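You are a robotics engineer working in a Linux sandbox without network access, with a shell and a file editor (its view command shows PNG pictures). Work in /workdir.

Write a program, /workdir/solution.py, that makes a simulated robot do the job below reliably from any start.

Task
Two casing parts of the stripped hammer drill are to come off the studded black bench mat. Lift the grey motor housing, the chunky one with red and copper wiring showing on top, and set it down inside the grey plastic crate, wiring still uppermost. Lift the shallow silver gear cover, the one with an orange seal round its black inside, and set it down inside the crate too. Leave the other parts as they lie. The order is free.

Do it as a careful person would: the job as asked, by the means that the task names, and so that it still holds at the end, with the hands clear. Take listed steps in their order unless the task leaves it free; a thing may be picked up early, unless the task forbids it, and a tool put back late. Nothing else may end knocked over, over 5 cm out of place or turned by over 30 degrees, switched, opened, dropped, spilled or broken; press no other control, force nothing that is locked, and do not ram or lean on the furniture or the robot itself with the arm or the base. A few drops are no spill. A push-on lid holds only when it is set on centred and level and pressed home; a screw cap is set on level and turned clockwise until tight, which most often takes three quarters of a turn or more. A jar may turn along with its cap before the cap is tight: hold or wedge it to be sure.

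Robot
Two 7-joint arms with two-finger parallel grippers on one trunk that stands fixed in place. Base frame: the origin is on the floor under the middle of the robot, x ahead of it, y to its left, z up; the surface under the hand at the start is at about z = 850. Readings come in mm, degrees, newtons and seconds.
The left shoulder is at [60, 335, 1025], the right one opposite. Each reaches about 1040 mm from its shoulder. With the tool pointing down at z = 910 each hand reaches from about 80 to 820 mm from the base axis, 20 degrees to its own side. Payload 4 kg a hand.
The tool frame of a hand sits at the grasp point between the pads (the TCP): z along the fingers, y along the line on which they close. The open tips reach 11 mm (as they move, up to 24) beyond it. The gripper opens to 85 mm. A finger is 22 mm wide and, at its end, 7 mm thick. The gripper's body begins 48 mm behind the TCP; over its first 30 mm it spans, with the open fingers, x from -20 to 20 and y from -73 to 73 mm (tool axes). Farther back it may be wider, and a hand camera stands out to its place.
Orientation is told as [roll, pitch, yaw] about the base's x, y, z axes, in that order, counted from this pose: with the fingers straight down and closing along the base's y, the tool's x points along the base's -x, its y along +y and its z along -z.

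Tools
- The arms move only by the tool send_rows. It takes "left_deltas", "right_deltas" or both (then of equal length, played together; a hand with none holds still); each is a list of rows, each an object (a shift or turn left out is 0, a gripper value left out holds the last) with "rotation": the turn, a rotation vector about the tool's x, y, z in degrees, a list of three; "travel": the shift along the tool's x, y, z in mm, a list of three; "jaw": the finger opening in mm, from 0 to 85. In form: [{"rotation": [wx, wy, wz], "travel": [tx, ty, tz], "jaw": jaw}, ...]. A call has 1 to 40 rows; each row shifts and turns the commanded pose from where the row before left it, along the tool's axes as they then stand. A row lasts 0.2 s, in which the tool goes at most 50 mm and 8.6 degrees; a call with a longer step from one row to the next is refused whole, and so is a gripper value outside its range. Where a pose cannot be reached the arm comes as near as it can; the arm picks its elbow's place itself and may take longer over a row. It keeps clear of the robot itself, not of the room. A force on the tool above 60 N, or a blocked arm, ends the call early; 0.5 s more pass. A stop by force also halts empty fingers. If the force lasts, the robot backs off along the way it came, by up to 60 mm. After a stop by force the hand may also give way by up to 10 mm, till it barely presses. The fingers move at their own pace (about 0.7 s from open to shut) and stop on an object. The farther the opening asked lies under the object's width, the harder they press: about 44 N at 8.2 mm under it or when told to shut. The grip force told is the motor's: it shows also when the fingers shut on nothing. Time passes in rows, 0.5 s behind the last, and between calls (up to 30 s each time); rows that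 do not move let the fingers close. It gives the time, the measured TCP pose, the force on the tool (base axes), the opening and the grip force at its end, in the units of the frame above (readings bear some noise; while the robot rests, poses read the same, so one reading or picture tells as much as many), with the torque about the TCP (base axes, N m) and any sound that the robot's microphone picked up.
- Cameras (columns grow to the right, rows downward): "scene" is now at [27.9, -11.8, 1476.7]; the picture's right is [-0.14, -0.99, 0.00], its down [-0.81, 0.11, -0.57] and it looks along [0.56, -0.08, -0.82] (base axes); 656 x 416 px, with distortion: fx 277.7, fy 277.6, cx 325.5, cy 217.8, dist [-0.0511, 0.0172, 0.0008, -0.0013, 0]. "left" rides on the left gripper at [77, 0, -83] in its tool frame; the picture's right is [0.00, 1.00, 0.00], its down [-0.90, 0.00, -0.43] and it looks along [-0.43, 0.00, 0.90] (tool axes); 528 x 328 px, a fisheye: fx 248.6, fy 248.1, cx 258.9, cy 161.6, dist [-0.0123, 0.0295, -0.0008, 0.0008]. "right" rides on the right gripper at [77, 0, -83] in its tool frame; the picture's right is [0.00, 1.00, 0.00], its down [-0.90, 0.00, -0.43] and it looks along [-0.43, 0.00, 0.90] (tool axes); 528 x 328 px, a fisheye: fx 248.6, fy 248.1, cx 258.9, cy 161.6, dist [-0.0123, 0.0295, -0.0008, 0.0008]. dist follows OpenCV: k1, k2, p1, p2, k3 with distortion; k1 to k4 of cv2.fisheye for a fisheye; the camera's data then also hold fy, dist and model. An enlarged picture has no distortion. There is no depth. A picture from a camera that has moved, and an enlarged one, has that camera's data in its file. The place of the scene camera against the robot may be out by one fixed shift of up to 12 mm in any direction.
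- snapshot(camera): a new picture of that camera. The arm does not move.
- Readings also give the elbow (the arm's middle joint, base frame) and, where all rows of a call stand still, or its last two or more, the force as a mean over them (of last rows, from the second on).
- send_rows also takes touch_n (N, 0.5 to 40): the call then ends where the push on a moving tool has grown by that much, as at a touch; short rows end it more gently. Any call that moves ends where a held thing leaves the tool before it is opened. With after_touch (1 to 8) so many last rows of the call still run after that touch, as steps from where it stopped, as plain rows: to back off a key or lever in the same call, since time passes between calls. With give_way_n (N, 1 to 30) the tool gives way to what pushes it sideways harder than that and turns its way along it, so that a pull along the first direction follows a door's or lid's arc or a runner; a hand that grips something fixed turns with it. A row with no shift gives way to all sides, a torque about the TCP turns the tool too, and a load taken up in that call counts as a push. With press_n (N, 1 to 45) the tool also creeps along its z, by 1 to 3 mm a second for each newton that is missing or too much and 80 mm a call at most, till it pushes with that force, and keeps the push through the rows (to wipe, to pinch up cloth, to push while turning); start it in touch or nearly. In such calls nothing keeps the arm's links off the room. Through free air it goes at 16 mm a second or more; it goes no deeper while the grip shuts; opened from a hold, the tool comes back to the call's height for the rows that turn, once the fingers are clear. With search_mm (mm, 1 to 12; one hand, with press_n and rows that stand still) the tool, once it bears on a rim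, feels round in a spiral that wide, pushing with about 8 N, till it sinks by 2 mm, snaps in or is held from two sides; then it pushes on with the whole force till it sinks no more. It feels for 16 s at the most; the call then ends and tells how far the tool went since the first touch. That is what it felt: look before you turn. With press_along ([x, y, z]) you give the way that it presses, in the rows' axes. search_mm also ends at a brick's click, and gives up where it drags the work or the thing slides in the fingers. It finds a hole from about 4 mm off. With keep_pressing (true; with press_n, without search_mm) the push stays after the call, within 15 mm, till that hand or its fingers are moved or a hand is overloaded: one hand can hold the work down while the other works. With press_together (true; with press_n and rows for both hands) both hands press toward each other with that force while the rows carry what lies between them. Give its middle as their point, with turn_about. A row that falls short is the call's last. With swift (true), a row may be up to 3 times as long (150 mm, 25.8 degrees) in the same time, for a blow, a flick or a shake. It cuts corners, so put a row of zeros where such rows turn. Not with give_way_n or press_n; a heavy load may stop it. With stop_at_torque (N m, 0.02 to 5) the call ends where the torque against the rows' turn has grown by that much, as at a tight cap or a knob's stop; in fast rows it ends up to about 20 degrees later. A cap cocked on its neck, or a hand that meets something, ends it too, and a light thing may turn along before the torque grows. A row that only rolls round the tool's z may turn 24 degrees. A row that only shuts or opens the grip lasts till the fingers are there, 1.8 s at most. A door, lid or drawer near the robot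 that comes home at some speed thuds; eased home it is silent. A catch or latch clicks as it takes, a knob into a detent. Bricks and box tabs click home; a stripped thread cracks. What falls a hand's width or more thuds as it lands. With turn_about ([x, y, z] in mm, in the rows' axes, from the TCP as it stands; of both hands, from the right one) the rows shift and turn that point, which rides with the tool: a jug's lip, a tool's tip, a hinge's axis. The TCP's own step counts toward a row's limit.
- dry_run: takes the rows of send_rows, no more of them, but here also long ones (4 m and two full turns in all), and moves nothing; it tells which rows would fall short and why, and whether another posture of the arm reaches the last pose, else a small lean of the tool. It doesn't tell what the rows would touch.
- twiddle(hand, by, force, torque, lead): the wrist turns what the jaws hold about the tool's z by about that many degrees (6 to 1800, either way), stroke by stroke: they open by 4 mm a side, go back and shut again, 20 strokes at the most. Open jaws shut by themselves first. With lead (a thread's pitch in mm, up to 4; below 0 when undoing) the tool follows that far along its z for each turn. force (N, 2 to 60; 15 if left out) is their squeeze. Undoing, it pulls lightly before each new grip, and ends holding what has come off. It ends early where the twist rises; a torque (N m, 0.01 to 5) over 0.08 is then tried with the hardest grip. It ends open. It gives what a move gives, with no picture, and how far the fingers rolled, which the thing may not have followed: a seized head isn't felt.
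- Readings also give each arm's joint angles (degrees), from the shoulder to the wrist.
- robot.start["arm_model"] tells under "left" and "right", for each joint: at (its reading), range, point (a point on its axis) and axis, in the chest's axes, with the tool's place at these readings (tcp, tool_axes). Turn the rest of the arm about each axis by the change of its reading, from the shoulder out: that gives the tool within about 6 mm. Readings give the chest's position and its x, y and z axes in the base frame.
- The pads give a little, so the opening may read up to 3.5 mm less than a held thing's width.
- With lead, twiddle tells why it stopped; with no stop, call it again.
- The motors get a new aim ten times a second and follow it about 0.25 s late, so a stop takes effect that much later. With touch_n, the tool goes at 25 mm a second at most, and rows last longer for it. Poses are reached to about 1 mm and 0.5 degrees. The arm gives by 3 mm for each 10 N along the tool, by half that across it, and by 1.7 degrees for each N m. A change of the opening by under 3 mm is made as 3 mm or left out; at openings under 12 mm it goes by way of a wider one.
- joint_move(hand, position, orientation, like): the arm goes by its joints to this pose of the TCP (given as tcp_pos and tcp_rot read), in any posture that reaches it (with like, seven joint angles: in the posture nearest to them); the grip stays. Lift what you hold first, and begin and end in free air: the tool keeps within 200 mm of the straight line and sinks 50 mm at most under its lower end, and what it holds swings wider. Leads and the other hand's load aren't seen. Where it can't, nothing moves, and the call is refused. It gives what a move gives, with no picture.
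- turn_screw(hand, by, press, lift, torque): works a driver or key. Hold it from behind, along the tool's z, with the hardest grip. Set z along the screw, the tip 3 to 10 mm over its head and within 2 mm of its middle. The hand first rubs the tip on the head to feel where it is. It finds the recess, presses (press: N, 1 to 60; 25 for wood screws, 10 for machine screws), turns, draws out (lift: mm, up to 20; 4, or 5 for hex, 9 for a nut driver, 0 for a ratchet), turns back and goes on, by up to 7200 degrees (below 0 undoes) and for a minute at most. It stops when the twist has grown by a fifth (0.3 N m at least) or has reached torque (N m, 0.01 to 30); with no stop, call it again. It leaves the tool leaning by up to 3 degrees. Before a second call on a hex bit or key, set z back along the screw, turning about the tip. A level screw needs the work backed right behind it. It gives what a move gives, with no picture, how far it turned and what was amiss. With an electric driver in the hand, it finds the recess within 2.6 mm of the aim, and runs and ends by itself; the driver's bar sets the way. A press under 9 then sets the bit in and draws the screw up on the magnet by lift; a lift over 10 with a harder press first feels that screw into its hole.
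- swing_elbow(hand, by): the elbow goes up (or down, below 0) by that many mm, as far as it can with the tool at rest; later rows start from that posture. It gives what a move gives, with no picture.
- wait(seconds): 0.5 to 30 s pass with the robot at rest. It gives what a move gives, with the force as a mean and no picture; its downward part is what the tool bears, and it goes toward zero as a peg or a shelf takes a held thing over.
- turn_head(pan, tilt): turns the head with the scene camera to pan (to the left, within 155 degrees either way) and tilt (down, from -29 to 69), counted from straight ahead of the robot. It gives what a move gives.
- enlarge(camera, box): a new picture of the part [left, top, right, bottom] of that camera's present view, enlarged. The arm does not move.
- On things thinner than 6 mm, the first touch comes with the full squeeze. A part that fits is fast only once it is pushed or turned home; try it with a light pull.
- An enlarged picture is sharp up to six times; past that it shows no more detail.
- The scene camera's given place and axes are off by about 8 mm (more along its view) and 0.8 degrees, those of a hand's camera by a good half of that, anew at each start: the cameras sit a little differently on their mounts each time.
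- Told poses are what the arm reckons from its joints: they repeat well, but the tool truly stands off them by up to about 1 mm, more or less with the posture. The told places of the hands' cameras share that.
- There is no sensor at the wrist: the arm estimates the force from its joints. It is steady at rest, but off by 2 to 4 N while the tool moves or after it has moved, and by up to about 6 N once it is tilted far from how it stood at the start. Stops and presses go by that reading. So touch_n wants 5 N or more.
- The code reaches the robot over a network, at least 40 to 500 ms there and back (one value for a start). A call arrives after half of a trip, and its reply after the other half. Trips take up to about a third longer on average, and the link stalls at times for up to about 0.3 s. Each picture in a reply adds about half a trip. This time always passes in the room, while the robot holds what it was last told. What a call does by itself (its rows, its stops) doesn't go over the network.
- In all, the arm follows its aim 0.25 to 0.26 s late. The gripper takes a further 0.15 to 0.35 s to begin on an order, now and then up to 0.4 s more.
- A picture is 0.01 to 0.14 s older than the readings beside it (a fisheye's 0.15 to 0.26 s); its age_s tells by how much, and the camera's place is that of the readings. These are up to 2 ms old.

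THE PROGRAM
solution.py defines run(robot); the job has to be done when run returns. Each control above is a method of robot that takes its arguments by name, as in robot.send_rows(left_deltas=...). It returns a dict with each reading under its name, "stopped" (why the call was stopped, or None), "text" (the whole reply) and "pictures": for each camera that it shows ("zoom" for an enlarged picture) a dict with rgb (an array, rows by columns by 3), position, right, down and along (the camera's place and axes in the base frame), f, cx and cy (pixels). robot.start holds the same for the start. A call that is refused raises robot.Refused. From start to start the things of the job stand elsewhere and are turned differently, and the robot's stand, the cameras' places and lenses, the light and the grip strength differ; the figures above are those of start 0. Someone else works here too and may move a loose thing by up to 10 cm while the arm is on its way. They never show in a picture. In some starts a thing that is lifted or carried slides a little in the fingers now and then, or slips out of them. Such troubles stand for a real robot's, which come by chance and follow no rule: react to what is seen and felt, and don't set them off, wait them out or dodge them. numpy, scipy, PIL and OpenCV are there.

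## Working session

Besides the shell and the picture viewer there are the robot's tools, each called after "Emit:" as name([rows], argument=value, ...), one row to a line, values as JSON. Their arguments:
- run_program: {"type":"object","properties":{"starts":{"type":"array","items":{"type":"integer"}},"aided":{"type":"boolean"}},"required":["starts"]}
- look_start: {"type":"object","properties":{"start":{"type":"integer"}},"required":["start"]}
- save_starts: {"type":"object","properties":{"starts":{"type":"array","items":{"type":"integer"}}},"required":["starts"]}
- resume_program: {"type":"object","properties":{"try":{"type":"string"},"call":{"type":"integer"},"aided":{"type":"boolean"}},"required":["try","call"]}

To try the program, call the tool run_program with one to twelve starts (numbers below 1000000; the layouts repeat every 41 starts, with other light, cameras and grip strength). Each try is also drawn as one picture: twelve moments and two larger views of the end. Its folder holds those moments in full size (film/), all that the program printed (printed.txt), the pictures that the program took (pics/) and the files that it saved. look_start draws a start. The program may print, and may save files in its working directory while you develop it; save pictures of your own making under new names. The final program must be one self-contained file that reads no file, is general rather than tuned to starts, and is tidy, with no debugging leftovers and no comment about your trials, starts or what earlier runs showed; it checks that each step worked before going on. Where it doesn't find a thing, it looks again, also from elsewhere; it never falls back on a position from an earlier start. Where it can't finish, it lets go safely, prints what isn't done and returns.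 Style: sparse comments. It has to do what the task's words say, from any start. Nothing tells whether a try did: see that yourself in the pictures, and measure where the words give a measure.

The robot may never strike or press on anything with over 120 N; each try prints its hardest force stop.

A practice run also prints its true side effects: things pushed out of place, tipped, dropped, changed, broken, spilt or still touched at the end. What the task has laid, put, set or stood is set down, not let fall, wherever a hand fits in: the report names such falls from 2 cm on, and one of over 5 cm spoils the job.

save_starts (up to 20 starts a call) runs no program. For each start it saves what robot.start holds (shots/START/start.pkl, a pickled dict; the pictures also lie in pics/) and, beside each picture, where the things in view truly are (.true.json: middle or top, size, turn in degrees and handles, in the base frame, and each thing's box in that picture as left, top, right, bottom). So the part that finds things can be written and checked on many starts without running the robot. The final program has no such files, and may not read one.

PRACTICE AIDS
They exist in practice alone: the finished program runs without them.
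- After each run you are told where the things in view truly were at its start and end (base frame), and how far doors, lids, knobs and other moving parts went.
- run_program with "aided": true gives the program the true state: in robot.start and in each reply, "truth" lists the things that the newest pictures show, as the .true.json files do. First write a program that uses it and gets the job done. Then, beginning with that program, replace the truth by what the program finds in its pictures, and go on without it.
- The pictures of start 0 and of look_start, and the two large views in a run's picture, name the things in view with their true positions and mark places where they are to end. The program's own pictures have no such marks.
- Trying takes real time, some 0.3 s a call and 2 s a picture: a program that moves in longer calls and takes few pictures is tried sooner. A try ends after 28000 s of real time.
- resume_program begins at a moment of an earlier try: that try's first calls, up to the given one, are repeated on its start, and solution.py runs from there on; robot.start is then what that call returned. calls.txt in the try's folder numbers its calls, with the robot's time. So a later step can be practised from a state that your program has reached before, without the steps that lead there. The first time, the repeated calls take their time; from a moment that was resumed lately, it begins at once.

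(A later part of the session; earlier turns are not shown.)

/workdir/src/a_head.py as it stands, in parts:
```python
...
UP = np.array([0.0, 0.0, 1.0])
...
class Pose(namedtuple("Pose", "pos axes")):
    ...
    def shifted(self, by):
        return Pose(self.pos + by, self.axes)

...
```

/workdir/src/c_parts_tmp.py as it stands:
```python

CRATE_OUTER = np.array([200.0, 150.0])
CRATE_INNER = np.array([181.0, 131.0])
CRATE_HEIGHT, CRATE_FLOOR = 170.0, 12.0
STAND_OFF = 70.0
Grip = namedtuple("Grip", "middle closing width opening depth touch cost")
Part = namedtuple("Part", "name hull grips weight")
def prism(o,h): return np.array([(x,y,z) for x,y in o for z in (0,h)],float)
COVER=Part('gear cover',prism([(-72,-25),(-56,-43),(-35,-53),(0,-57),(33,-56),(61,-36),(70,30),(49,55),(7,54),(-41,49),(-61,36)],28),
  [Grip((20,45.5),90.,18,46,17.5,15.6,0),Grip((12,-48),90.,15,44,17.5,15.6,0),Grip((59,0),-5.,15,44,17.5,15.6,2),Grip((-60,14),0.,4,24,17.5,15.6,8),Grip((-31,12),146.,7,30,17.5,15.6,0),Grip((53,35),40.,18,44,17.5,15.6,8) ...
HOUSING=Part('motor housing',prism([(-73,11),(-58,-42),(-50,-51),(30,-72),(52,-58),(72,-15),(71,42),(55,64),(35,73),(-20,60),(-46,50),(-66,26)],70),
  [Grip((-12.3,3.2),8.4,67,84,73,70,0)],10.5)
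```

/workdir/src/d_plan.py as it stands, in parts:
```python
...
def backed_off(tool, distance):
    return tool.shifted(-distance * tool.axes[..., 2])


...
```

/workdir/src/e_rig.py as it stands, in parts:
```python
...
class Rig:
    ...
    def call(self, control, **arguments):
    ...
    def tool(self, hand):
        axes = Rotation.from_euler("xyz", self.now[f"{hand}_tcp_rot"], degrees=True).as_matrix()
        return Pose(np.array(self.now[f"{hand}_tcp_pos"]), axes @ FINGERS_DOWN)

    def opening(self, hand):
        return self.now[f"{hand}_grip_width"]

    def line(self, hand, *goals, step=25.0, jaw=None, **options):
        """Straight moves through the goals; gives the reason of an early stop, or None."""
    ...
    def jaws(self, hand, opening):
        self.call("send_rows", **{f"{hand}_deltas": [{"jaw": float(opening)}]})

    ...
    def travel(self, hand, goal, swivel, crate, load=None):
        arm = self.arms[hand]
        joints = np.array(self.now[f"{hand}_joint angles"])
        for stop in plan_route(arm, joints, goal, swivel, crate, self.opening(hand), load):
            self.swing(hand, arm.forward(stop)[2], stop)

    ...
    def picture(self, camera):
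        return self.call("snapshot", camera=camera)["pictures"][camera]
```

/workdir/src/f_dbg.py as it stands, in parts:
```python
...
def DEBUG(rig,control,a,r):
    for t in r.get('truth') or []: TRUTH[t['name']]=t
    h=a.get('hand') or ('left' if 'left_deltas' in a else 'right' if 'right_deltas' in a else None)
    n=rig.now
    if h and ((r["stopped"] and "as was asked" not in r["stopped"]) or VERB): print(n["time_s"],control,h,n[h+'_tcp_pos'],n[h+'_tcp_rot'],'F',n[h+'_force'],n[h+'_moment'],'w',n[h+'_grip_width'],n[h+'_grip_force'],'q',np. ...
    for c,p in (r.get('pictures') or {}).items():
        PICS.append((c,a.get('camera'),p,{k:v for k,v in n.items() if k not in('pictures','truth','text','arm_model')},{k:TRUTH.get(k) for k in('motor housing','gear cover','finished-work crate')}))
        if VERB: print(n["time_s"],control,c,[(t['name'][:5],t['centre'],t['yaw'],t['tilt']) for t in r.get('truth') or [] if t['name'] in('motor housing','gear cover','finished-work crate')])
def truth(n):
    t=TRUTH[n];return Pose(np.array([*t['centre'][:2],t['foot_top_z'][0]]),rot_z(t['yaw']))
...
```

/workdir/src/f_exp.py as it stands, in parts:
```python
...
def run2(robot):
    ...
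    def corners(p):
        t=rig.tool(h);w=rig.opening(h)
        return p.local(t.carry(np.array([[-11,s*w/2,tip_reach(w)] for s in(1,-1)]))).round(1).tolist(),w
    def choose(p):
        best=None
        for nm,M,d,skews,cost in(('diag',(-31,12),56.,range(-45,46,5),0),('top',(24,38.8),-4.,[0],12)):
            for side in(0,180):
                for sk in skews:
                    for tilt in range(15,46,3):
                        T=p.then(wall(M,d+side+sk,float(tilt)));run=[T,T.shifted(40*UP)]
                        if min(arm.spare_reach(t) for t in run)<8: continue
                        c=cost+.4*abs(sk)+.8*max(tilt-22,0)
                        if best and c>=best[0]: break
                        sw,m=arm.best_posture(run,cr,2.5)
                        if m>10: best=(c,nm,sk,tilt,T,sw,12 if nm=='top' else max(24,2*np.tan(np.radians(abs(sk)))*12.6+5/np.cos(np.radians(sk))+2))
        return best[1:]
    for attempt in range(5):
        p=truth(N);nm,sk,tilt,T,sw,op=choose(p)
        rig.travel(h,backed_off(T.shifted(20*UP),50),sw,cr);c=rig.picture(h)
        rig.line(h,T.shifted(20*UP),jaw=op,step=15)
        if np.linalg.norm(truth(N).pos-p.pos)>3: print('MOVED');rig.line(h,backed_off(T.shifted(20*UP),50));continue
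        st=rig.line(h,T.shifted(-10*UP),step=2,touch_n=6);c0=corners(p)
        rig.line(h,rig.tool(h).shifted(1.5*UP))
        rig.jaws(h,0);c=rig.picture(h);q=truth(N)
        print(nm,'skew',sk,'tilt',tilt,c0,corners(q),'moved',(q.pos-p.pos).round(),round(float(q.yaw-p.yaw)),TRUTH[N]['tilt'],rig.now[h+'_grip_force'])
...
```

Emit:
run_program(starts=[24,8,47,45,13,0], aided=true)

```text
start 24: the program crashed; ended at 1 s after 1 calls; force stops 0; side effects: none; picture: runs/022_start24/film.png
truly, at the start (base frame, mm): motor housing middle [872.0, 186.0, 894.0], turned -90.0 degrees; parts crate top [513.0, -391.0, 862.0], turned 15.0 degrees; gear cover middle [954.0, -136.0, 865.0], turned -97.0 degrees; hammer cord middle [630.0, 426.0, 862.0]; finished-work crate middle [513.0, -391.0, 935.0], turned 15.0 degrees; small digital scale tare button middle [439.0, 635.0, 759.0], slid to -0.0 (shut 0.0, open 2.0); small digital scale middle [525.0, 690.0, 749.0], turned -90.0 degrees; cord clamp middle [704.0, 380.0, 853.0], turned -90.0 degrees; hammer plug middle [587.0, 265.0, 866.0], turned -60.0 degrees; 27 mm case screw middle [752.0, 345.0, 854.0], turned 81.0 degrees; oval bearing flange middle [789.0, 359.0, 856.0], turned -90.0 degrees; wired suppressor middle [815.0, 395.0, 857.0], turned -90.0 degrees; glued pad of job cards middle [480.0, 870.0, 744.0], turned -90.0 degrees; long hex bolt middle [768.0, 283.0, 856.0], turned -116.0 degrees
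truly, at the end (base frame, mm): motor housing middle [872.0, 186.0, 894.0], turned -90.0 degrees; parts crate top [513.0, -391.0, 862.0], turned 15.0 degrees; gear cover middle [954.0, -136.0, 865.0], turned -97.0 degrees; hammer cord middle [630.0, 426.0, 862.0]; small digital scale tare button middle [439.0, 635.0, 759.0], slid to -0.0 (shut 0.0, open 2.0); finished-work crate middle [513.0, -391.0, 935.0], turned 15.0 degrees; small digital scale middle [525.0, 690.0, 749.0], turned -90.0 degrees; cord clamp middle [704.0, 380.0, 853.0], turned -90.0 degrees; hammer plug middle [587.0, 265.0, 866.0], turned -60.0 degrees; 27 mm case screw middle [752.0, 345.0, 854.0], turned 81.0 degrees; oval bearing flange middle [789.0, 359.0, 856.0], turned -90.0 degrees; wired suppressor middle [815.0, 395.0, 857.0], turned -90.0 degrees; glued pad of job cards middle [480.0, 870.0, 744.0], turned -90.0 degrees; long hex bolt middle [768.0, 283.0, 856.0], turned -116.0 degrees
truly, parts that move: small digital scale tare button slides from 0 (shut) to 2 (open) mm: -0 at the start, -0 to -0 on the way, -0 at the end
Traceback (most recent call last):
  File "solution.py", line 461, in run
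    try: run2(robot)
         ~~~~^^^^^^^
  File "solution.py", line 488, in run2
    p=truth(N);nm,sk,tilt,T,sw,op=choose(p)
                                  ~~~~~~^^^
  File "solution.py", line 486, in choose
    return best[1:]
           ~~~~^^^^
TypeError: 'NoneType' object is not subscriptable

start 8: the program ran to its end; ended at 50 s after 27 calls; force stops 0; side effects: none; picture: runs/022_start8/film.png
truly, at the start (base frame, mm): motor housing middle [872.0, 236.0, 894.0], turned -90.0 degrees; parts crate top [376.0, -302.0, 862.0], turned 92.0 degrees; gear cover middle [928.0, -97.0, 865.0], turned 70.0 degrees; finished-work crate middle [376.0, -302.0, 935.0], turned 92.0 degrees; hammer cord middle [630.0, 476.0, 862.0]; small digital scale tare button middle [439.0, 685.0, 759.0], slid to -0.0 (shut 0.0, open 2.0); small digital scale middle [525.0, 740.0, 749.0], turned -90.0 degrees; face gear middle [455.0, -610.0, 857.0], turned -90.0 degrees; press ram middle [740.0, -570.0, 1042.0], slid to 0.0 (shut 0.0, open 32.0); cord clamp middle [704.0, 430.0, 853.0], turned -90.0 degrees; hammer plug middle [587.0, 315.0, 866.0], turned -60.0 degrees; ball bearing started in its seat middle [575.0, -650.0, 872.0], slid to 0.0 (shut 0.0, open 6.0); motor end shield middle [575.0, -650.0, 860.0], turned -90.0 degrees; 22 mm case screw middle [758.0, 435.0, 854.0], turned -22.0 degrees; 24 mm case screw middle [758.0, 418.0, 854.0], turned -143.0 degrees; 27 mm case screw middle [752.0, 395.0, 854.0], turned 81.0 degrees
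truly, at the end (base frame, mm): motor housing middle [872.0, 236.0, 894.0], turned -90.0 degrees; parts crate top [376.0, -302.0, 862.0], turned 92.0 degrees; gear cover middle [908.0, -90.0, 865.0], turned 110.0 degrees; concrete chip middle [787.0, 1.0, 851.0], turned -90.0 degrees; flange screw middle [817.0, 63.0, 856.0], turned 178.0 degrees; concrete chip middle [753.0, 46.0, 851.0], turned -90.0 degrees; flange screw middle [742.0, 48.0, 856.0], turned 115.0 degrees; 160 mm driver bit middle [935.0, 102.0, 853.0], turned 87.0 degrees; flange screw middle [792.0, 94.0, 856.0], turned 94.0 degrees; bit case lid middle [969.0, -320.0, 870.0], turned to -0.0 degrees (shut 0.0, open 170.0); motor cover middle [925.0, 87.0, 873.0], turned -90.0 degrees; green bit case middle [970.0, -320.0, 858.0], turned 94.0 degrees; hammer cord middle [630.0, 476.0, 862.0]; flange screw middle [841.0, 136.0, 856.0], turned -150.0 degrees; shift lever middle [1123.0, -141.0, 861.0], turned -90.0 degrees; blue screw tray middle [1123.0, -141.0, 865.0], turned -76.0 degrees
truly, parts that move: small digital scale tare button slides from 0 (shut) to 2 (open) mm: -0 at the start, -0 to -0 on the way, -0 at the end; press ram slides from 0 (shut) to 32 (open) mm: 0 at the start, 0 to 0 on the way, 0 at the end; ball bearing started in its seat slides from 0 (shut) to 6 (open) mm: 0 at the start, 0 to 0 on the way, 0 at the end; bit case lid turns from 0 (shut) to 170 (open) degrees: -0 at the start, -0 to -0 on the way, -0 at the end
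diag skew 40 tilt 36 ([[-44.9, 13.0, 15.0], [-15.5, 16.2, 15.1]], 29.6) ([[-31.0, 15.5, 16.5], [-26.4, 12.3, 16.5]], 5.5) moved [-21.   8.   0.] 41 0 24.0
   1159 [(0, -16, -31, 22, 0, 5.5), (35, -17, -31, 26, 8, 5.1)]

start 47: the program ran to its end; ended at 48 s after 27 calls; force stops 0; side effects: none; picture: runs/022_start47/film.png
truly, at the start (base frame, mm): motor housing middle [822.0, 186.0, 894.0], turned -90.0 degrees; parts crate top [390.0, -330.0, 862.0], turned -90.0 degrees; gear cover middle [885.0, -127.0, 865.0], turned 30.0 degrees; finished-work crate middle [390.0, -330.0, 935.0], turned -90.0 degrees; crank gear in the case middle [564.0, 106.0, 917.0], turned to -0.0 degrees (shut 0.0, open 360.0); hammer gear case middle [620.0, 6.0, 894.0], turned -67.0 degrees; hammer plug middle [537.0, 265.0, 866.0], turned -60.0 degrees; hammer armature middle [646.0, 159.0, 893.0], turned to -0.0 degrees (shut 0.0, open 360.0); press ram middle [690.0, -620.0, 1042.0], slid to 0.0 (shut 0.0, open 32.0); face gear middle [405.0, -660.0, 857.0], turned -90.0 degrees; flange screw middle [742.0, 44.0, 856.0], turned 94.0 degrees; ball bearing started in its seat middle [525.0, -700.0, 872.0], slid to 0.0 (shut 0.0, open 6.0); motor end shield middle [525.0, -700.0, 860.0], turned -90.0 degrees
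truly, at the end (base frame, mm): motor housing middle [822.0, 186.0, 894.0], turned -90.0 degrees; parts crate top [390.0, -330.0, 862.0], turned -90.0 degrees; gear cover middle [881.0, -121.0, 865.0], turned 25.0 degrees; flange screw middle [767.0, 13.0, 856.0], turned 178.0 degrees; motor cover middle [875.0, 37.0, 873.0], turned -90.0 degrees; 160 mm driver bit middle [885.0, 52.0, 853.0], turned 87.0 degrees; wire snap ring middle [719.0, -86.0, 851.0], turned -90.0 degrees; flange screw middle [742.0, 44.0, 856.0], turned 94.0 degrees; thin 185 mm driver bit middle [954.0, 79.0, 853.0], turned 111.0 degrees; flange screw middle [791.0, 86.0, 856.0], turned -150.0 degrees; crank gear in the case middle [564.0, 106.0, 917.0], turned to -0.0 degrees (shut 0.0, open 360.0); shift lever middle [1073.0, -191.0, 861.0], turned -90.0 degrees; blue screw tray middle [1073.0, -191.0, 865.0], turned -76.0 degrees; flat steel drift middle [985.0, 116.0, 853.0], turned -62.0 degrees; hammer gear case middle [620.0, 6.0, 894.0], turned -67.0 degrees; 150 mm driver bit middle [948.0, 145.0, 853.0], turned -75.0 degrees
truly, parts that move: crank gear in the case turns from 0 (shut) to 360 (open) degrees: -0 at the start, -0 to -0 on the way, -0 at the end; hammer armature turns from 0 (shut) to 360 (open) degrees: -0 at the start, -0 to -0 on the way, -0 at the end; press ram slides from 0 (shut) to 32 (open) mm: 0 at the start, 0 to 0 on the way, 0 at the end; ball bearing started in its seat slides from 0 (shut) to 6 (open) mm: 0 at the start, 0 to 0 on the way, 0 at the end; bit case lid turns from 0 (shut) to 170 (open) degrees: -0 at the start, -0 to -0 on the way, -0 at the end
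top skew 0 tilt 30 ([[20.3, 32.2, 19.6], [21.2, 44.4, 19.6]], 12.2) ([[20.7, 36.2, 21.5], [21.0, 42.3, 21.4]], 6.1) moved [0. 0. 0.] -1 1 37.7
   1143 [(0, -30, 40, 19, 1, 6.1), (35, -35, 37, 25, 11, 5.1), (497, -37, 36, 27, 14, 4.8)]

start 45: the program ran to its end; ended at 89 s after 44 calls; force stops 0; side effects: none; picture: runs/022_start45/film.png
truly, at the start (base frame, mm): motor housing middle [822.0, 186.0, 894.0], turned -90.0 degrees; parts crate top [388.0, -358.0, 862.0], turned 4.0 degrees; gear cover middle [848.0, -142.0, 865.0], turned -87.0 degrees; finished-work crate middle [388.0, -358.0, 935.0], turned 4.0 degrees; hammer cord middle [580.0, 426.0, 862.0]; cord clamp middle [654.0, 380.0, 853.0], turned -90.0 degrees; small digital scale tare button middle [389.0, 635.0, 759.0], slid to -0.0 (shut 0.0, open 2.0); small digital scale middle [475.0, 690.0, 749.0], turned -90.0 degrees; 22 mm case screw middle [708.0, 385.0, 854.0], turned -22.0 degrees; hammer plug middle [537.0, 265.0, 866.0], turned -60.0 degrees; face gear middle [405.0, -660.0, 857.0], turned -90.0 degrees; press ram middle [690.0, -620.0, 1042.0], slid to 0.0 (shut 0.0, open 32.0); 22 mm case screw middle [719.0, 352.0, 854.0], turned 163.0 degrees; oval bearing flange middle [739.0, 359.0, 856.0], turned -90.0 degrees; wired suppressor middle [765.0, 395.0, 857.0], turned -90.0 degrees; ball bearing started in its seat middle [525.0, -700.0, 872.0], slid to 0.0 (shut 0.0, open 6.0)
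truly, at the end (base frame, mm): motor housing middle [822.0, 186.0, 894.0], turned -90.0 degrees; parts crate top [388.0, -358.0, 862.0], turned 4.0 degrees; gear cover middle [784.0, -212.0, 865.0], turned -93.0 degrees; wire snap ring middle [719.0, -86.0, 851.0], turned -90.0 degrees; flange screw middle [767.0, 13.0, 856.0], turned 178.0 degrees; flange screw middle [692.0, -2.0, 856.0], turned 115.0 degrees; flange screw middle [742.0, 44.0, 856.0], turned 94.0 degrees; bit case lid middle [919.0, -370.0, 870.0], turned to -0.0 degrees (shut 0.0, open 170.0); 160 mm driver bit middle [885.0, 52.0, 853.0], turned 87.0 degrees; green bit case middle [920.0, -370.0, 858.0], turned 94.0 degrees; motor cover middle [875.0, 37.0, 873.0], turned -90.0 degrees; hammer cord middle [580.0, 426.0, 862.0]; flange screw middle [791.0, 86.0, 856.0], turned -150.0 degrees; hammer gear case middle [620.0, 6.0, 894.0], turned -67.0 degrees; shift lever middle [1073.0, -191.0, 861.0], turned -90.0 degrees; blue screw tray middle [1073.0, -191.0, 865.0], turned -76.0 degrees
truly, parts that move: small digital scale tare button slides from 0 (shut) to 2 (open) mm: -0 at the start, -0 to -0 on the way, -0 at the end; press ram slides from 0 (shut) to 32 (open) mm: 0 at the start, 0 to 0 on the way, 0 at the end; ball bearing started in its seat slides from 0 (shut) to 6 (open) mm: 0 at the start, 0 to 0 on the way, 0 at the end; bit case lid turns from 0 (shut) to 170 (open) degrees: -0 at the start, -0 to -0 on the way, -0 at the end
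MOVED
diag skew 0 tilt 18 ([[-22.8, 2.9, 17.5], [-43.2, 16.5, 17.3]], 24.5) ([[-30.1, 8.2, 18.5], [-34.9, 11.3, 18.5]], 5.6) moved [0. 0. 0.] -1 0 20.6
37.6 send_rows right [795.9, -186.2, 928.8] [0.4, 18.3, 144.4] F [1.4, 2.1, -2.4] [-0.39, 0.17, -0.23] w 0.0 16.3 q [17, 63, 0, 26, 15, 80, -54] stopped in row 5 (right hand): the held thing left the tool; the commanded pose is now the measured one 
   35 [(0, -3, 33, 30, 0, 5.6), (35, -15, 28, 63, 0, 0.0)]
diag skew 0 tilt 18 ([[-23.8, 2.6, 17.4], [-43.6, 15.9, 17.4]], 23.9) ([[-30.8, 7.1, 18.7], [-35.6, 10.0, 18.7]], 5.6) moved [0. 0. 0.] -2 0 20.6
   1149 [(0, -2, 33, 30, 0, 5.6), (35, -4, 31, 36, 10, 5.3), (933, -5, 29, 40, 14, 5.3)]

start 13: the program ran to its end; ended at 55 s after 33 calls; force stops 0; side effects: gear cover was dropped, not set down; gear cover was let fall 7 cm into its place; picture: runs/022_start13/film.png
truly, at the start (base frame, mm): motor housing middle [872.0, 136.0, 894.0], turned -90.0 degrees; parts crate top [366.0, -290.0, 862.0], turned 88.0 degrees; gear cover middle [921.0, -174.0, 865.0], turned 86.0 degrees; finished-work crate middle [366.0, -290.0, 935.0], turned 88.0 degrees; small digital scale tare button middle [439.0, 585.0, 759.0], slid to -0.0 (shut 0.0, open 2.0); hammer cord middle [630.0, 376.0, 862.0]; hammer gear case middle [670.0, -44.0, 894.0], turned -67.0 degrees; crank gear in the case middle [614.0, 56.0, 917.0], turned to -0.0 degrees (shut 0.0, open 360.0); small digital scale middle [525.0, 640.0, 749.0], turned -90.0 degrees
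truly, at the end (base frame, mm): motor housing middle [872.0, 136.0, 894.0], turned -90.0 degrees; parts crate top [366.0, -290.0, 862.0], turned 88.0 degrees; gear cover middle [863.0, -230.0, 865.0], turned 105.0 degrees; wire snap ring middle [769.0, -136.0, 851.0], turned -90.0 degrees; flange screw middle [742.0, -52.0, 856.0], turned 115.0 degrees; 160 mm driver bit middle [935.0, 2.0, 853.0], turned 87.0 degrees; motor cover middle [925.0, -13.0, 873.0], turned -90.0 degrees; flange screw middle [841.0, 36.0, 856.0], turned -150.0 degrees; bit case lid middle [969.0, -420.0, 870.0], turned to -0.0 degrees (shut 0.0, open 170.0); green bit case middle [970.0, -420.0, 858.0], turned 94.0 degrees; hammer gear case middle [670.0, -44.0, 894.0], turned -67.0 degrees; thin 185 mm driver bit middle [1004.0, 29.0, 853.0], turned 111.0 degrees; shift lever middle [1122.0, -241.0, 861.0], turned -90.0 degrees; blue screw tray middle [1122.0, -241.0, 865.0], turned -76.0 degrees; flat steel drift middle [1035.0, 66.0, 853.0], turned -62.0 degrees; crank gear in the case middle [614.0, 56.0, 917.0], turned to -0.0 degrees (shut 0.0, open 360.0)
truly, parts that move: small digital scale tare button slides from 0 (shut) to 2 (open) mm: -0 at the start, -0 to -0 on the way, -0 at the end; crank gear in the case turns from 0 (shut) to 360 (open) degrees: -0 at the start, -0 to -0 on the way, -0 at the end; bit case lid turns from 0 (shut) to 170 (open) degrees: -0 at the start, -0 to -0 on the way, -0 at the end; hammer armature turns from 0 (shut) to 360 (open) degrees: -0 at the start, -0 to -0 on the way, -0 at the end
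diag skew 20 tilt 33 ([[-41.4, 17.5, 17.2], [-18.0, 11.7, 17.3]], 24.1) ([[-30.7, 16.4, 18.6], [-26.3, 13.4, 18.6]], 5.4) moved [-10.   2.   0.] 20 0 19.5
22.1 send_rows right [900.3, -201.7, 928.7] [0.1, 33.1, 162.0] F [0.0, -1.1, -0.3] [-0.04, 0.0, 0.25] w 0.0 16.6 q [15, 68, -1, 22, 21, 63, -38] stopped in row 5 (right hand): the held thing left the tool; the commanded pose is now the measured one 
   35 [(0, -16, -32, 25, 0, 5.4), (35, -35, -31, 53, 0, 0.0)]
diag skew 0 tilt 33 ([[-39.1, 20.5, 17.1], [-19.1, 7.1, 17.1]], 24.1) ([[-31.4, 15.2, 17.9], [-26.9, 12.2, 17.9]], 5.4) moved [0. 0. 0.] 0 0 20.2
51.8 send_rows right [881.0, -203.5, 953.8] [-0.2, 32.7, 162.2] F [-0.2, -0.8, 0.0] [-0.04, 0.09, 0.27] w 0.0 16.6 q [15, 62, 2, 30, 17, 61, -37] stopped in row 6 (right hand): the held thing left the tool; the commanded pose is now the measured one 
   712 [(0, -16, -32, 23, 0, 5.4), (35, -19, -30, 28, 10, 5.1), (497, -20, -29, 33, 14, 5.4), (712, -56, 31, 70, 0, 0.0)]

start 0: the program ran to its end; ended at 52 s after 33 calls; force stops 0; side effects: gear cover was dropped, not set down; gear cover was let fall 11 cm into its place; picture: runs/022_start0/film.png
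truly, at the start (base frame, mm): motor housing middle [822.0, 186.0, 894.0], turned -90.0 degrees; parts crate top [390.0, -330.0, 862.0], turned -90.0 degrees; gear cover middle [849.0, -136.0, 865.0], turned -120.0 degrees; finished-work crate middle [390.0, -330.0, 935.0], turned -90.0 degrees; hammer cord middle [580.0, 426.0, 862.0]; small digital scale tare button middle [389.0, 635.0, 759.0], slid to -0.0 (shut 0.0, open 2.0); cord clamp middle [654.0, 380.0, 853.0], turned -90.0 degrees; small digital scale middle [475.0, 690.0, 749.0], turned -90.0 degrees; hammer plug middle [537.0, 265.0, 866.0], turned -60.0 degrees; oval bearing flange middle [739.0, 359.0, 856.0], turned -90.0 degrees; wired suppressor middle [765.0, 395.0, 857.0], turned -90.0 degrees; hammer rear handle middle [828.0, 484.0, 879.0], turned -90.0 degrees; long hex bolt middle [718.0, 283.0, 856.0], turned -116.0 degrees; hammer trigger middle [843.0, 443.0, 883.0], slid to -0.0 (shut 0.0, open 5.0); rubber grommet middle [794.0, 364.0, 857.0], turned -62.0 degrees; hammer gear case middle [620.0, 6.0, 894.0], turned -67.0 degrees
truly, at the end (base frame, mm): motor housing middle [822.0, 186.0, 894.0], turned -90.0 degrees; parts crate top [390.0, -330.0, 862.0], turned -90.0 degrees; gear cover middle [788.0, -121.0, 865.0], turned -105.0 degrees; hammer cord middle [580.0, 426.0, 862.0]; wire snap ring middle [719.0, -86.0, 851.0], turned -90.0 degrees; flange screw middle [767.0, 13.0, 856.0], turned 178.0 degrees; small digital scale tare button middle [389.0, 635.0, 759.0], slid to -0.0 (shut 0.0, open 2.0); hammer gear case middle [620.0, 6.0, 894.0], turned -67.0 degrees; flange screw middle [742.0, 44.0, 856.0], turned 94.0 degrees; cord clamp middle [654.0, 380.0, 853.0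], turned -90.0 degrees; small digital scale middle [475.0, 690.0, 749.0], turned -90.0 degrees; flange screw middle [791.0, 86.0, 856.0], turned -150.0 degrees; crank gear in the case middle [564.0, 106.0, 917.0], turned to -0.0 degrees (shut 0.0, open 360.0); hammer plug middle [537.0, 265.0, 866.0], turned -60.0 degrees; 160 mm driver bit middle [885.0, 52.0, 853.0], turned 87.0 degrees; motor cover middle [875.0, 37.0, 873.0], turned -90.0 degrees
truly, parts that move: small digital scale tare button slides from 0 (shut) to 2 (open) mm: -0 at the start, -0 to -0 on the way, -0 at the end; hammer trigger slides from 0 (shut) to 5 (open) mm: -0 at the start, -0 to -0 on the way, -0 at the end; bit case lid turns from 0 (shut) to 170 (open) degrees: -0 at the start, -0 to -0 on the way, -0 at the end; crank gear in the case turns from 0 (shut) to 360 (open) degrees: -0 at the start, -0 to -0 on the way, -0 at the end
MOVED
diag skew 20 tilt 24 ([[-21.0, 5.9, 17.0], [-44.6, 11.7, 17.2]], 24.3) ([[-29.3, 9.0, 18.8], [-34.1, 12.0, 18.8]], 5.7) moved [ 8. -5.  0.] 18 0 42.4
27.8 send_rows right [801.0, -156.5, 929.4] [-0.2, 24.1, 138.9] F [0.7, 0.1, 0.0] [-0.07, 0.06, -0.33] w 0.0 31.0 q [22, 64, 4, 24, 18, 80, -63] stopped in row 5 (right hand): the held thing left the tool; the commanded pose is now the measured one 
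   35 [(0, -5, 32, 30, 0, 5.7), (35, -19, 31, 62, 0, 0.0)]
diag skew 0 tilt 24 ([[-22.9, 2.5, 17.3], [-42.7, 15.9, 17.3]], 23.9) ([[-29.4, 8.1, 20.2], [-34.2, 11.2, 20.1]], 5.7) moved [ 0.  0. -1.] -1 1 42.2
48.3 send_rows right [741.2, -154.3, 1056.6] [0.2, 24.5, 139.3] F [1.0, -0.9, -0.4] [0.04, -0.02, -0.29] w 0.0 35.1 q [24, 52, 2, 29, 20, 89, -62] stopped in row 6 (right hand): the held thing left the tool; the commanded pose is now the measured one 
   175 [(0, -4, 32, 31, 1, 5.7), (35, -5, 31, 34, 8, 5.3), (175, -67, -56, 180, 0, 0.0)]
```

```bash
cd /workdir/src; python3 - <<'E'
s=open('f_exp.py').read()
a=s.index("    for attempt in range(5):")
s=s[:a]+'''    home=truth(N).pos+[-50,-50,0]
    for attempt in range(7):
        p=truth(N);nm,sk,tilt,T,sw,op=choose(p)
        if attempt==0: rig.travel(h,backed_off(T.shifted(20*UP),50),sw,cr)
        else: rig.line(h,T.shifted(40*UP))
        c=rig.picture(h)
        rig.line(h,T.shifted(16*UP),jaw=op,step=15)
        if np.linalg.norm(truth(N).pos-p.pos)>3: print('MOVED');rig.line(h,backed_off(T.shifted(20*UP),50));continue
        st=rig.line(h,T.shifted(-10*UP),step=2,touch_n=6);c0=corners(p)
        rig.jaws(h,0);q=truth(N);c1=corners(q)
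        out=[];dist=0;T0=rig.tool(h)
        def rel():
            t=TRUTH[N];T=rig.tool(h)
            o=(round(dist),round(T.pos[2]-t['centre'][2]),t['tilt'],rig.opening(h))
            if not out or max(abs(np.array(o[1:])-out[-1][1:]))>1.1: out.append(o)
            return rig.opening(h)>1.5
        rel();rig.line(h,T0.shifted(40*UP),step=8);rig.call('wait',seconds=.5);dist=40;ok=rel()
        a=T0.shifted(home-q.pos+[0,0,40]);b=a.shifted(np.array([0.,-80,0]))
        for k in range(18):
            if not ok: break
            g=(a,b)[k%2];dist+=np.linalg.norm(g.pos-rig.tool(h).pos);rig.line(h,g,step=20);ok=rel()
        print(nm,sk,tilt,'z',c0[0][0][2],c1[0][0][2],'N',rig.now[h+'_grip_force'],round(dist),out[0][1:],out[1:])
        if ok: rig.line(h,rig.tool(h).shifted(-45*UP),step=2,touch_n=6)
        rig.jaws(h,op);rig.line(h,rig.tool(h).shifted(40*UP));rig.picture(h)
'''
s=s.replace("range(15,46,3)","range(9,52,3)")
open('f_exp.py','w').write(s)
s=open('f_dbg.py').read()
s=s.replace('''"as was asked" not in r["stopped"])''','''"as was asked" not in r["stopped"] and "left the tool" not in r["stopped"])''')
open('f_dbg.py','w').write(s)
E
cat a_head.py c_parts_tmp.py b_arm.py d_plan.py e_rig.py f_dbg.py f_exp.py > ../solution.py
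```

```text
(no output)
```

Emit:
run_program(starts=[13,0,45,47], aided=true)

```text
start 13: the program ran to its end; ended at 178 s after 115 calls; force stops 0; side effects: none; picture: runs/023_start13/film.png
truly, at the start (base frame, mm): motor housing middle [872.0, 136.0, 894.0], turned -90.0 degrees; parts crate top [366.0, -290.0, 862.0], turned 88.0 degrees; gear cover middle [921.0, -174.0, 865.0], turned 86.0 degrees; finished-work crate middle [366.0, -290.0, 935.0], turned 88.0 degrees; small digital scale tare button middle [439.0, 585.0, 759.0], slid to -0.0 (shut 0.0, open 2.0); hammer cord middle [630.0, 376.0, 862.0]; hammer gear case middle [670.0, -44.0, 894.0], turned -67.0 degrees; crank gear in the case middle [614.0, 56.0, 917.0], turned to -0.0 degrees (shut 0.0, open 360.0); small digital scale middle [525.0, 640.0, 749.0], turned -90.0 degrees
truly, at the end (base frame, mm): motor housing middle [872.0, 136.0, 894.0], turned -90.0 degrees; parts crate top [366.0, -290.0, 862.0], turned 88.0 degrees; gear cover middle [875.0, -327.0, 880.0], turned 93.0 degrees; bit case lid middle [969.0, -421.0, 870.0], turned to -0.0 degrees (shut 0.0, open 170.0); green bit case middle [970.0, -421.0, 858.0], turned 94.0 degrees; nail brush middle [935.0, -540.0, 867.0], turned 0.0 degrees; blue screw tray middle [1122.0, -241.0, 865.0], turned -76.0 degrees; shift lever middle [1122.0, -241.0, 861.0], turned -90.0 degrees; flange screw middle [817.0, -37.0, 856.0], turned 178.0 degrees; sponge middle [1000.0, -630.0, 866.0]; screw dish middle [1170.0, -460.0, 871.0], turned -90.0 degrees; flange screw middle [792.0, -6.0, 856.0], turned 94.0 degrees; 160 mm driver bit middle [935.0, 2.0, 853.0], turned 87.0 degrees; press ram middle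 [740.0, -670.0, 1042.0], slid to 0.0 (shut 0.0, open 32.0); motor cover middle [925.0, -13.0, 873.0], turned -90.0 degrees; flange screw middle [841.0, 36.0, 856.0], turned -150.0 degrees
truly, parts that move: small digital scale tare button slides from 0 (shut) to 2 (open) mm: -0 at the start, -0 to -0 on the way, -0 at the end; crank gear in the case turns from 0 (shut) to 360 (open) degrees: -0 at the start, -0 to -0 on the way, -0 at the end; bit case lid turns from 0 (shut) to 170 (open) degrees: -0 at the start, -0 to -0 on the way, -0 at the end; hammer armature turns from 0 (shut) to 360 (open) degrees: -0 at the start, -0 to -0 on the way, -0 at the end; press ram slides from 0 (shut) to 32 (open) mm: 0 at the start, 0 to 0 on the way, 0 at the end
4, 9, 5.1), (155, 58, 16, 0.0)]
91.9 send_rows right [857.2, -279.8, 959.9] [0.0, 21.0, 160.7] F [0.5, 0.4, -3.3] [-0.28, 0.09, 0.15] w 5.4 20.1 q [7, 68, -2, 9, 11, 84, -26] stopped in row 5 (right hand): the arm was blocked (upper arm on something outside); the commanded pose is now the measured one 
94.6 send_rows right [864.5, -299.8, 946.5] [-0.1, 20.9, 160.8] F [-1.3, -0.1, -2.9] [-0.17, -0.22, 0.11] w 5.4 19.8 q [5, 70, -2, 7, 10, 84, -24] stopped in row 4 (right hand): the arm was blocked (upper arm on something outside); the commanded pose is now the measured one 
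97.2 send_rows right [865.2, -292.1, 949.3] [-0.5, 21.2, 160.6] F [-0.3, -0.4, -3.3] [-0.13, -0.13, 0.18] w 5.4 19.0 q [6, 71, -2, 6, 10, 84, -25] stopped in row 4 (right hand): the arm was blocked (upper arm on something outside); the commanded pose is now the measured one 
100.1 send_rows right [865.0, -289.7, 948.5] [-0.5, 21.2, 160.6] F [0.4, 0.8, -1.1] [-0.33, 0.15, 0.11] w 5.1 19.6 q [6, 71, -2, 6, 10, 84, -25] stopped in row 4 (right hand): the arm was blocked (upper arm on something outside); the commanded pose is now the measured one 
102.8 send_rows right [864.7, -295.3, 946.0] [0.0, 21.1, 160.8] F [-1.2, -0.1, -2.6] [-0.05, -0.01, 0.17] w 5.1 19.0 q [6, 70, -1, 7, 10, 84, -24] stopped in row 4 (right hand): the arm was blocked (upper arm on something outside); the commanded pose is now the measured one 
105.8 send_rows right [865.1, -287.7, 948.5] [-0.2, 21.4, 160.8] F [-0.6, 0.0, -2.2] [-0.13, -0.06, -0.02] w 5.1 18.8 q [6, 70, -1, 7, 10, 83, -25] stopped in row 5 (right hand): the arm was blocked (upper arm on something outside); the commanded pose is now the measured one 
109.2 send_rows right [859.0, -304.4, 960.3] [-0.1, 20.9, 160.7] F [-0.3, 0.1, -2.1] [-0.19, 0.11, 0.3] w 5.1 19.3 q [5, 68, -1, 9, 9, 84, -24] stopped in row 4 (right hand): the arm was blocked (upper arm on something outside); the commanded pose is now the measured one 
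112.0 send_rows right [867.4, -294.2, 959.4] [-0.7, 22.1, 160.2] F [-0.1, 1.5, -1.3] [-0.31, 0.09, -0.05] w 0.0 17.4 q [6, 70, 0, 6, 9, 84, -25] stopped in row 5 (right hand): the arm was blocked (upper arm on something outside); the commanded pose is now the measured one 
diag 0 21 z 30.6 30.5 N 17.4 1007 (27, 15, 6.5) [(40, 42, 23, 5.4), (516, 48, 29, 5.1), (1007, 82, 14, 0.0)]
diag 0 24 z 40.1 39.4 N 16.4 40 (34, 14, 5.4) [(40, 67, 19, 0.0)]
diag 0 24 z 44.3 45.1 N 20.4 1464 (32, 16, 6.1) [(40, 39, 26, 6.1), (1227, 46, 39, 6.1)]
MOVED

start 0: the program ran to its end; ended at 313 s after 185 calls; force stops 0; side effects: none; picture: runs/023_start0/film.png
truly, at the start (base frame, mm): motor housing middle [822.0, 186.0, 894.0], turned -90.0 degrees; parts crate top [390.0, -330.0, 862.0], turned -90.0 degrees; gear cover middle [849.0, -136.0, 865.0], turned -120.0 degrees; finished-work crate middle [390.0, -330.0, 935.0], turned -90.0 degrees; hammer cord middle [580.0, 426.0, 862.0]; small digital scale tare button middle [389.0, 635.0, 759.0], slid to -0.0 (shut 0.0, open 2.0); cord clamp middle [654.0, 380.0, 853.0], turned -90.0 degrees; small digital scale middle [475.0, 690.0, 749.0], turned -90.0 degrees; hammer plug middle [537.0, 265.0, 866.0], turned -60.0 degrees; oval bearing flange middle [739.0, 359.0, 856.0], turned -90.0 degrees; wired suppressor middle [765.0, 395.0, 857.0], turned -90.0 degrees; hammer rear handle middle [828.0, 484.0, 879.0], turned -90.0 degrees; long hex bolt middle [718.0, 283.0, 856.0], turned -116.0 degrees; hammer trigger middle [843.0, 443.0, 883.0], slid to -0.0 (shut 0.0, open 5.0); rubber grommet middle [794.0, 364.0, 857.0], turned -62.0 degrees; hammer gear case middle [620.0, 6.0, 894.0], turned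 -67.0 degrees
truly, at the end (base frame, mm): motor housing middle [822.0, 186.0, 894.0], turned -90.0 degrees; parts crate top [390.0, -330.0, 862.0], turned -90.0 degrees; gear cover middle [797.0, -267.0, 865.0], turned -103.0 degrees; bit case lid middle [924.0, -370.0, 870.0], turned to -0.0 degrees (shut 0.0, open 170.0); green bit case middle [925.0, -370.0, 858.0], turned 91.0 degrees; wire snap ring middle [719.0, -86.0, 851.0], turned -90.0 degrees; hammer cord middle [580.0, 426.0, 862.0]; flange screw middle [767.0, 13.0, 856.0], turned 178.0 degrees; nail brush middle [885.0, -490.0, 867.0], turned 0.0 degrees; blue screw tray middle [1073.0, -191.0, 865.0], turned -76.0 degrees; shift lever middle [1073.0, -191.0, 861.0], turned -90.0 degrees; flange screw middle [742.0, 44.0, 856.0], turned 94.0 degrees; 160 mm driver bit middle [885.0, 52.0, 853.0], turned 87.0 degrees; motor cover middle [875.0, 37.0, 873.0], turned -90.0 degrees; small digital scale tare button middle [389.0, 635.0, 759.0], slid to -0.0 (shut 0.0, open 2.0); cord clamp middle [654.0, 380.0, 853.0], turned -90.0 degrees
truly, parts that move: small digital scale tare button slides from 0 (shut) to 2 (open) mm: -0 at the start, -0 to -0 on the way, -0 at the end; hammer trigger slides from 0 (shut) to 5 (open) mm: -0 at the start, -0 to -0 on the way, -0 at the end; bit case lid turns from 0 (shut) to 170 (open) degrees: -0 at the start, -0 to -0 on the way, -0 at the end
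top 0 36 z 18.8 21.2 N 41.5 1462 (30, 1, 6.5) [(40, 37, 11, 5.3), (272, 39, 13, 4.9)]
diag 20 24 z 17.1 17.9 N 42.0 1480 (29, 0, 6.1) [(40, 34, 8, 5.3), (1081, 40, 13, 5.3)]
diag 0 21 z 17.4 18.3 N 41.4 1259 (29, 1, 5.7) [(40, 37, 11, 5.3), (176, 41, 14, 5.3), (800, 41, 16, 5.3), (1070, 45, 21, 5.3)]
diag 0 21 z 17.4 17.8 N 34.9 40 (28, 1, 5.7) [(40, 68, 0, 0.0)]
diag 0 21 z 17.3 18.0 N 39.6 1292 (28, 1, 5.7) [(40, 33, 8, 5.3), (313, 39, 12, 5.3), (807, 43, 17, 5.3), (1292, 48, 25, 4.2)]
diag 0 21 z 17.2 17.7 N 41.3 1257 (28, 0, 5.7) [(40, 33, 7, 5.3), (114, 38, 11, 5.3), (797, 41, 15, 5.3), (933, 43, 17, 5.3), (990, 45, 21, 5.3)]
diag 0 21 z 17.2 19.3 N 41.9 1042 (29, 1, 5.7) [(40, 33, 7, 5.3), (1012, 38, 11, 5.3)]

start 45: the program ran to its end; ended at 304 s after 166 calls; force stops 0; side effects: none; picture: runs/023_start45/film.png
truly, at the start (base frame, mm): motor housing middle [822.0, 186.0, 894.0], turned -90.0 degrees; parts crate top [388.0, -358.0, 862.0], turned 4.0 degrees; gear cover middle [848.0, -142.0, 865.0], turned -87.0 degrees; finished-work crate middle [388.0, -358.0, 935.0], turned 4.0 degrees; hammer cord middle [580.0, 426.0, 862.0]; cord clamp middle [654.0, 380.0, 853.0], turned -90.0 degrees; small digital scale tare button middle [389.0, 635.0, 759.0], slid to -0.0 (shut 0.0, open 2.0); small digital scale middle [475.0, 690.0, 749.0], turned -90.0 degrees; 22 mm case screw middle [708.0, 385.0, 854.0], turned -22.0 degrees; hammer plug middle [537.0, 265.0, 866.0], turned -60.0 degrees; face gear middle [405.0, -660.0, 857.0], turned -90.0 degrees; press ram middle [690.0, -620.0, 1042.0], slid to 0.0 (shut 0.0, open 32.0); 22 mm case screw middle [719.0, 352.0, 854.0], turned 163.0 degrees; oval bearing flange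 middle [739.0, 359.0, 856.0], turned -90.0 degrees; wired suppressor middle [765.0, 395.0, 857.0], turned -90.0 degrees; ball bearing started in its seat middle [525.0, -700.0, 872.0], slid to 0.0 (shut 0.0, open 6.0)
truly, at the end (base frame, mm): motor housing middle [822.0, 186.0, 894.0], turned -90.0 degrees; parts crate top [387.0, -356.0, 862.0], turned 4.0 degrees; gear cover middle [799.0, -272.0, 865.0], turned -88.0 degrees; bit case lid middle [921.0, -371.0, 870.0], turned to -0.0 degrees (shut 0.0, open 170.0); green bit case middle [922.0, -371.0, 858.0], turned 93.0 degrees; wire snap ring middle [719.0, -86.0, 851.0], turned -90.0 degrees; nail brush middle [885.0, -490.0, 867.0], turned 0.0 degrees; flange screw middle [767.0, 13.0, 856.0], turned 178.0 degrees; hammer cord middle [580.0, 426.0, 862.0]; blue screw tray middle [1073.0, -191.0, 865.0], turned -76.0 degrees; flange screw middle [692.0, -2.0, 856.0], turned 115.0 degrees; shift lever middle [1073.0, -191.0, 861.0], turned -90.0 degrees; flange screw middle [742.0, 44.0, 856.0], turned 94.0 degrees; 160 mm driver bit middle [885.0, 52.0, 853.0], turned 87.0 degrees; motor cover middle [875.0, 37.0, 873.0], turned -90.0 degrees; cord clamp middle [654.0, 380.0, 853.0], turned -90.0 degrees
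truly, parts that move: small digital scale tare button slides from 0 (shut) to 2 (open) mm: -0 at the start, -0 to -0 on the way, -0 at the end; press ram slides from 0 (shut) to 32 (open) mm: 0 at the start, 0 to 0 on the way, 0 at the end; ball bearing started in its seat slides from 0 (shut) to 6 (open) mm: 0 at the start, 0 to 0 on the way, 0 at the end; bit case lid turns from 0 (shut) to 170 (open) degrees: -0 at the start, -0 to -0 on the way, -0 at the end; hammer armature turns from 0 (shut) to 360 (open) degrees: -0 at the start, -0 to -0 on the way, -0 at the end
15.2, 148.7] F [2.3, 0.6, -2.1] [0.1, 0.34, -0.02] w 5.3 20.7 q [14, 69, 6, 10, 5, 90, -43] stopped in row 3 (right hand): the arm was blocked (upper arm on something outside); the commanded pose is now the measured one 
272.0 send_rows right [811.8, -207.9, 939.2] [-0.1, 15.3, 149.0] F [0.5, 2.4, -3.8] [-0.19, 0.14, -0.05] w 5.3 20.1 q [14, 69, 6, 10, 5, 90, -43] stopped in row 3 (right hand): the arm was blocked (upper arm on something outside); the commanded pose is now the measured one 
274.8 send_rows right [811.8, -206.4, 938.7] [-0.2, 15.3, 148.9] F [1.4, 1.8, -3.2] [-0.03, 0.2, -0.06] w 5.3 20.4 q [14, 69, 6, 10, 5, 90, -43] stopped in row 3 (right hand): the arm was blocked (upper arm on something outside); the commanded pose is now the measured one 
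277.8 send_rows right [811.5, -206.5, 939.9] [-0.2, 15.3, 148.8] F [3.0, 2.2, -2.7] [-0.16, 0.69, -0.09] w 5.3 20.7 q [14, 69, 6, 10, 5, 90, -43] stopped in row 3 (right hand): the arm was blocked (upper arm on something outside); the commanded pose is now the measured one 
281.0 send_rows right [811.3, -205.6, 939.0] [-0.3, 15.2, 148.7] F [-0.2, 0.8, -3.8] [-0.11, 0.15, -0.03] w 5.3 20.2 q [14, 69, 6, 10, 5, 90, -43] stopped in row 4 (right hand): the arm was blocked (upper arm on something outside); the commanded pose is now the measured one 
284.3 send_rows right [810.7, -207.0, 937.1] [0.0, 15.2, 148.7] F [1.0, 1.9, -4.2] [-0.11, 0.17, -0.03] w 5.3 20.2 q [14, 69, 6, 10, 5, 90, -43] stopped in row 4 (right hand): the arm was blocked (upper arm on something outside); the commanded pose is now the measured one 
287.9 send_rows right [811.7, -212.6, 941.1] [0.0, 15.2, 149.0] F [1.5, 1.0, -2.6] [0.13, 0.27, 0.01] w 5.3 20.5 q [13, 69, 6, 10, 4, 91, -42] stopped in row 4 (right hand): the arm was blocked (upper arm on something outside); the commanded pose is now the measured one 
291.5 send_rows right [812.6, -205.7, 942.8] [-0.5, 15.4, 148.9] F [1.6, 2.4, -2.7] [-0.23, 0.27, -0.09] w 5.3 19.6 q [14, 69, 6, 9, 4, 90, -43] stopped in row 3 (right hand): the arm was blocked (upper arm on something outside); the commanded pose is now the measured one 
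294.4 send_rows right [811.3, -210.7, 935.4] [0.0, 15.0, 148.9] F [0.2, 0.8, -3.6] [0.01, 0.29, -0.13] w 5.3 20.2 q [14, 69, 6, 11, 4, 90, -43] stopped in row 4 (right hand): the arm was blocked (upper arm on something outside); the commanded pose is now the measured one 
diag 0 15 z 17.4 17.6 N 20.0 1069 (28, 0, 5.9) [(40, 33, 9, 5.3), (731, 34, 11, 5.3)]

start 47: the program ran to its end; ended at 92 s after 54 calls; force stops 0; side effects: gear cover is still touched; picture: runs/023_start47/film.png
truly, at the start (base frame, mm): motor housing middle [822.0, 186.0, 894.0], turned -90.0 degrees; parts crate top [390.0, -330.0, 862.0], turned -90.0 degrees; gear cover middle [885.0, -127.0, 865.0], turned 30.0 degrees; finished-work crate middle [390.0, -330.0, 935.0], turned -90.0 degrees; crank gear in the case middle [564.0, 106.0, 917.0], turned to -0.0 degrees (shut 0.0, open 360.0); hammer gear case middle [620.0, 6.0, 894.0], turned -67.0 degrees; hammer plug middle [537.0, 265.0, 866.0], turned -60.0 degrees; hammer armature middle [646.0, 159.0, 893.0], turned to -0.0 degrees (shut 0.0, open 360.0); press ram middle [690.0, -620.0, 1042.0], slid to 0.0 (shut 0.0, open 32.0); face gear middle [405.0, -660.0, 857.0], turned -90.0 degrees; flange screw middle [742.0, 44.0, 856.0], turned 94.0 degrees; ball bearing started in its seat middle [525.0, -700.0, 872.0], slid to 0.0 (shut 0.0, open 6.0); motor end shield middle [525.0, -700.0, 860.0], turned -90.0 degrees
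truly, at the end (base frame, mm): motor housing middle [822.0, 186.0, 894.0], turned -90.0 degrees; parts crate top [390.0, -330.0, 862.0], turned -90.0 degrees; gear cover middle [557.0, -297.0, 1148.0], turned -16.0 degrees; crank gear in the case middle [564.0, 106.0, 917.0], turned to -0.0 degrees (shut 0.0, open 360.0); hammer gear case middle [620.0, 6.0, 894.0], turned -67.0 degrees; hammer plug middle [537.0, 265.0, 866.0], turned -60.0 degrees; hammer armature middle [646.0, 159.0, 893.0], turned to -0.0 degrees (shut 0.0, open 360.0); finished-work crate middle [390.0, -330.0, 935.0], turned -90.0 degrees; press ram middle [690.0, -620.0, 1042.0], slid to 0.0 (shut 0.0, open 32.0); flange screw middle [692.0, -2.0, 856.0], turned 115.0 degrees; wire snap ring middle [719.0, -86.0, 851.0], turned -90.0 degrees; flange screw middle [742.0, 44.0, 856.0], turned 94.0 degrees; press lever middle [757.0, -670.0, 1176.0], turned to -0.0 degrees (shut 0.0, open 140.0); flange screw middle [767.0, 13.0, 856.0], turned 178.0 degrees
truly, parts that move: crank gear in the case turns from 0 (shut) to 360 (open) degrees: -0 at the start, -0 to -0 on the way, -0 at the end; hammer armature turns from 0 (shut) to 360 (open) degrees: -0 at the start, -0 to -0 on the way, -0 at the end; press ram slides from 0 (shut) to 32 (open) mm: 0 at the start, 0 to 0 on the way, 0 at the end; ball bearing started in its seat slides from 0 (shut) to 6 (open) mm: 0 at the start, 0 to 0 on the way, 0 at the end; bit case lid turns from 0 (shut) to 170 (open) degrees: -0 at the start, -0 to -0 on the way, -0 at the end; press lever turns from 0 (shut) to 140 (open) degrees: -0 at the start, -0 to -0 on the way, -0 at the end
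top 0 30 z 19.7 20.1 N 36.9 1466 (30, 1, 6.4) [(40, 37, 8, 5.8), (511, 38, 10, 5.1), (830, 41, 13, 4.8)]
MOVED
MOVED
MOVED
MOVED
MOVED
MOVED
```

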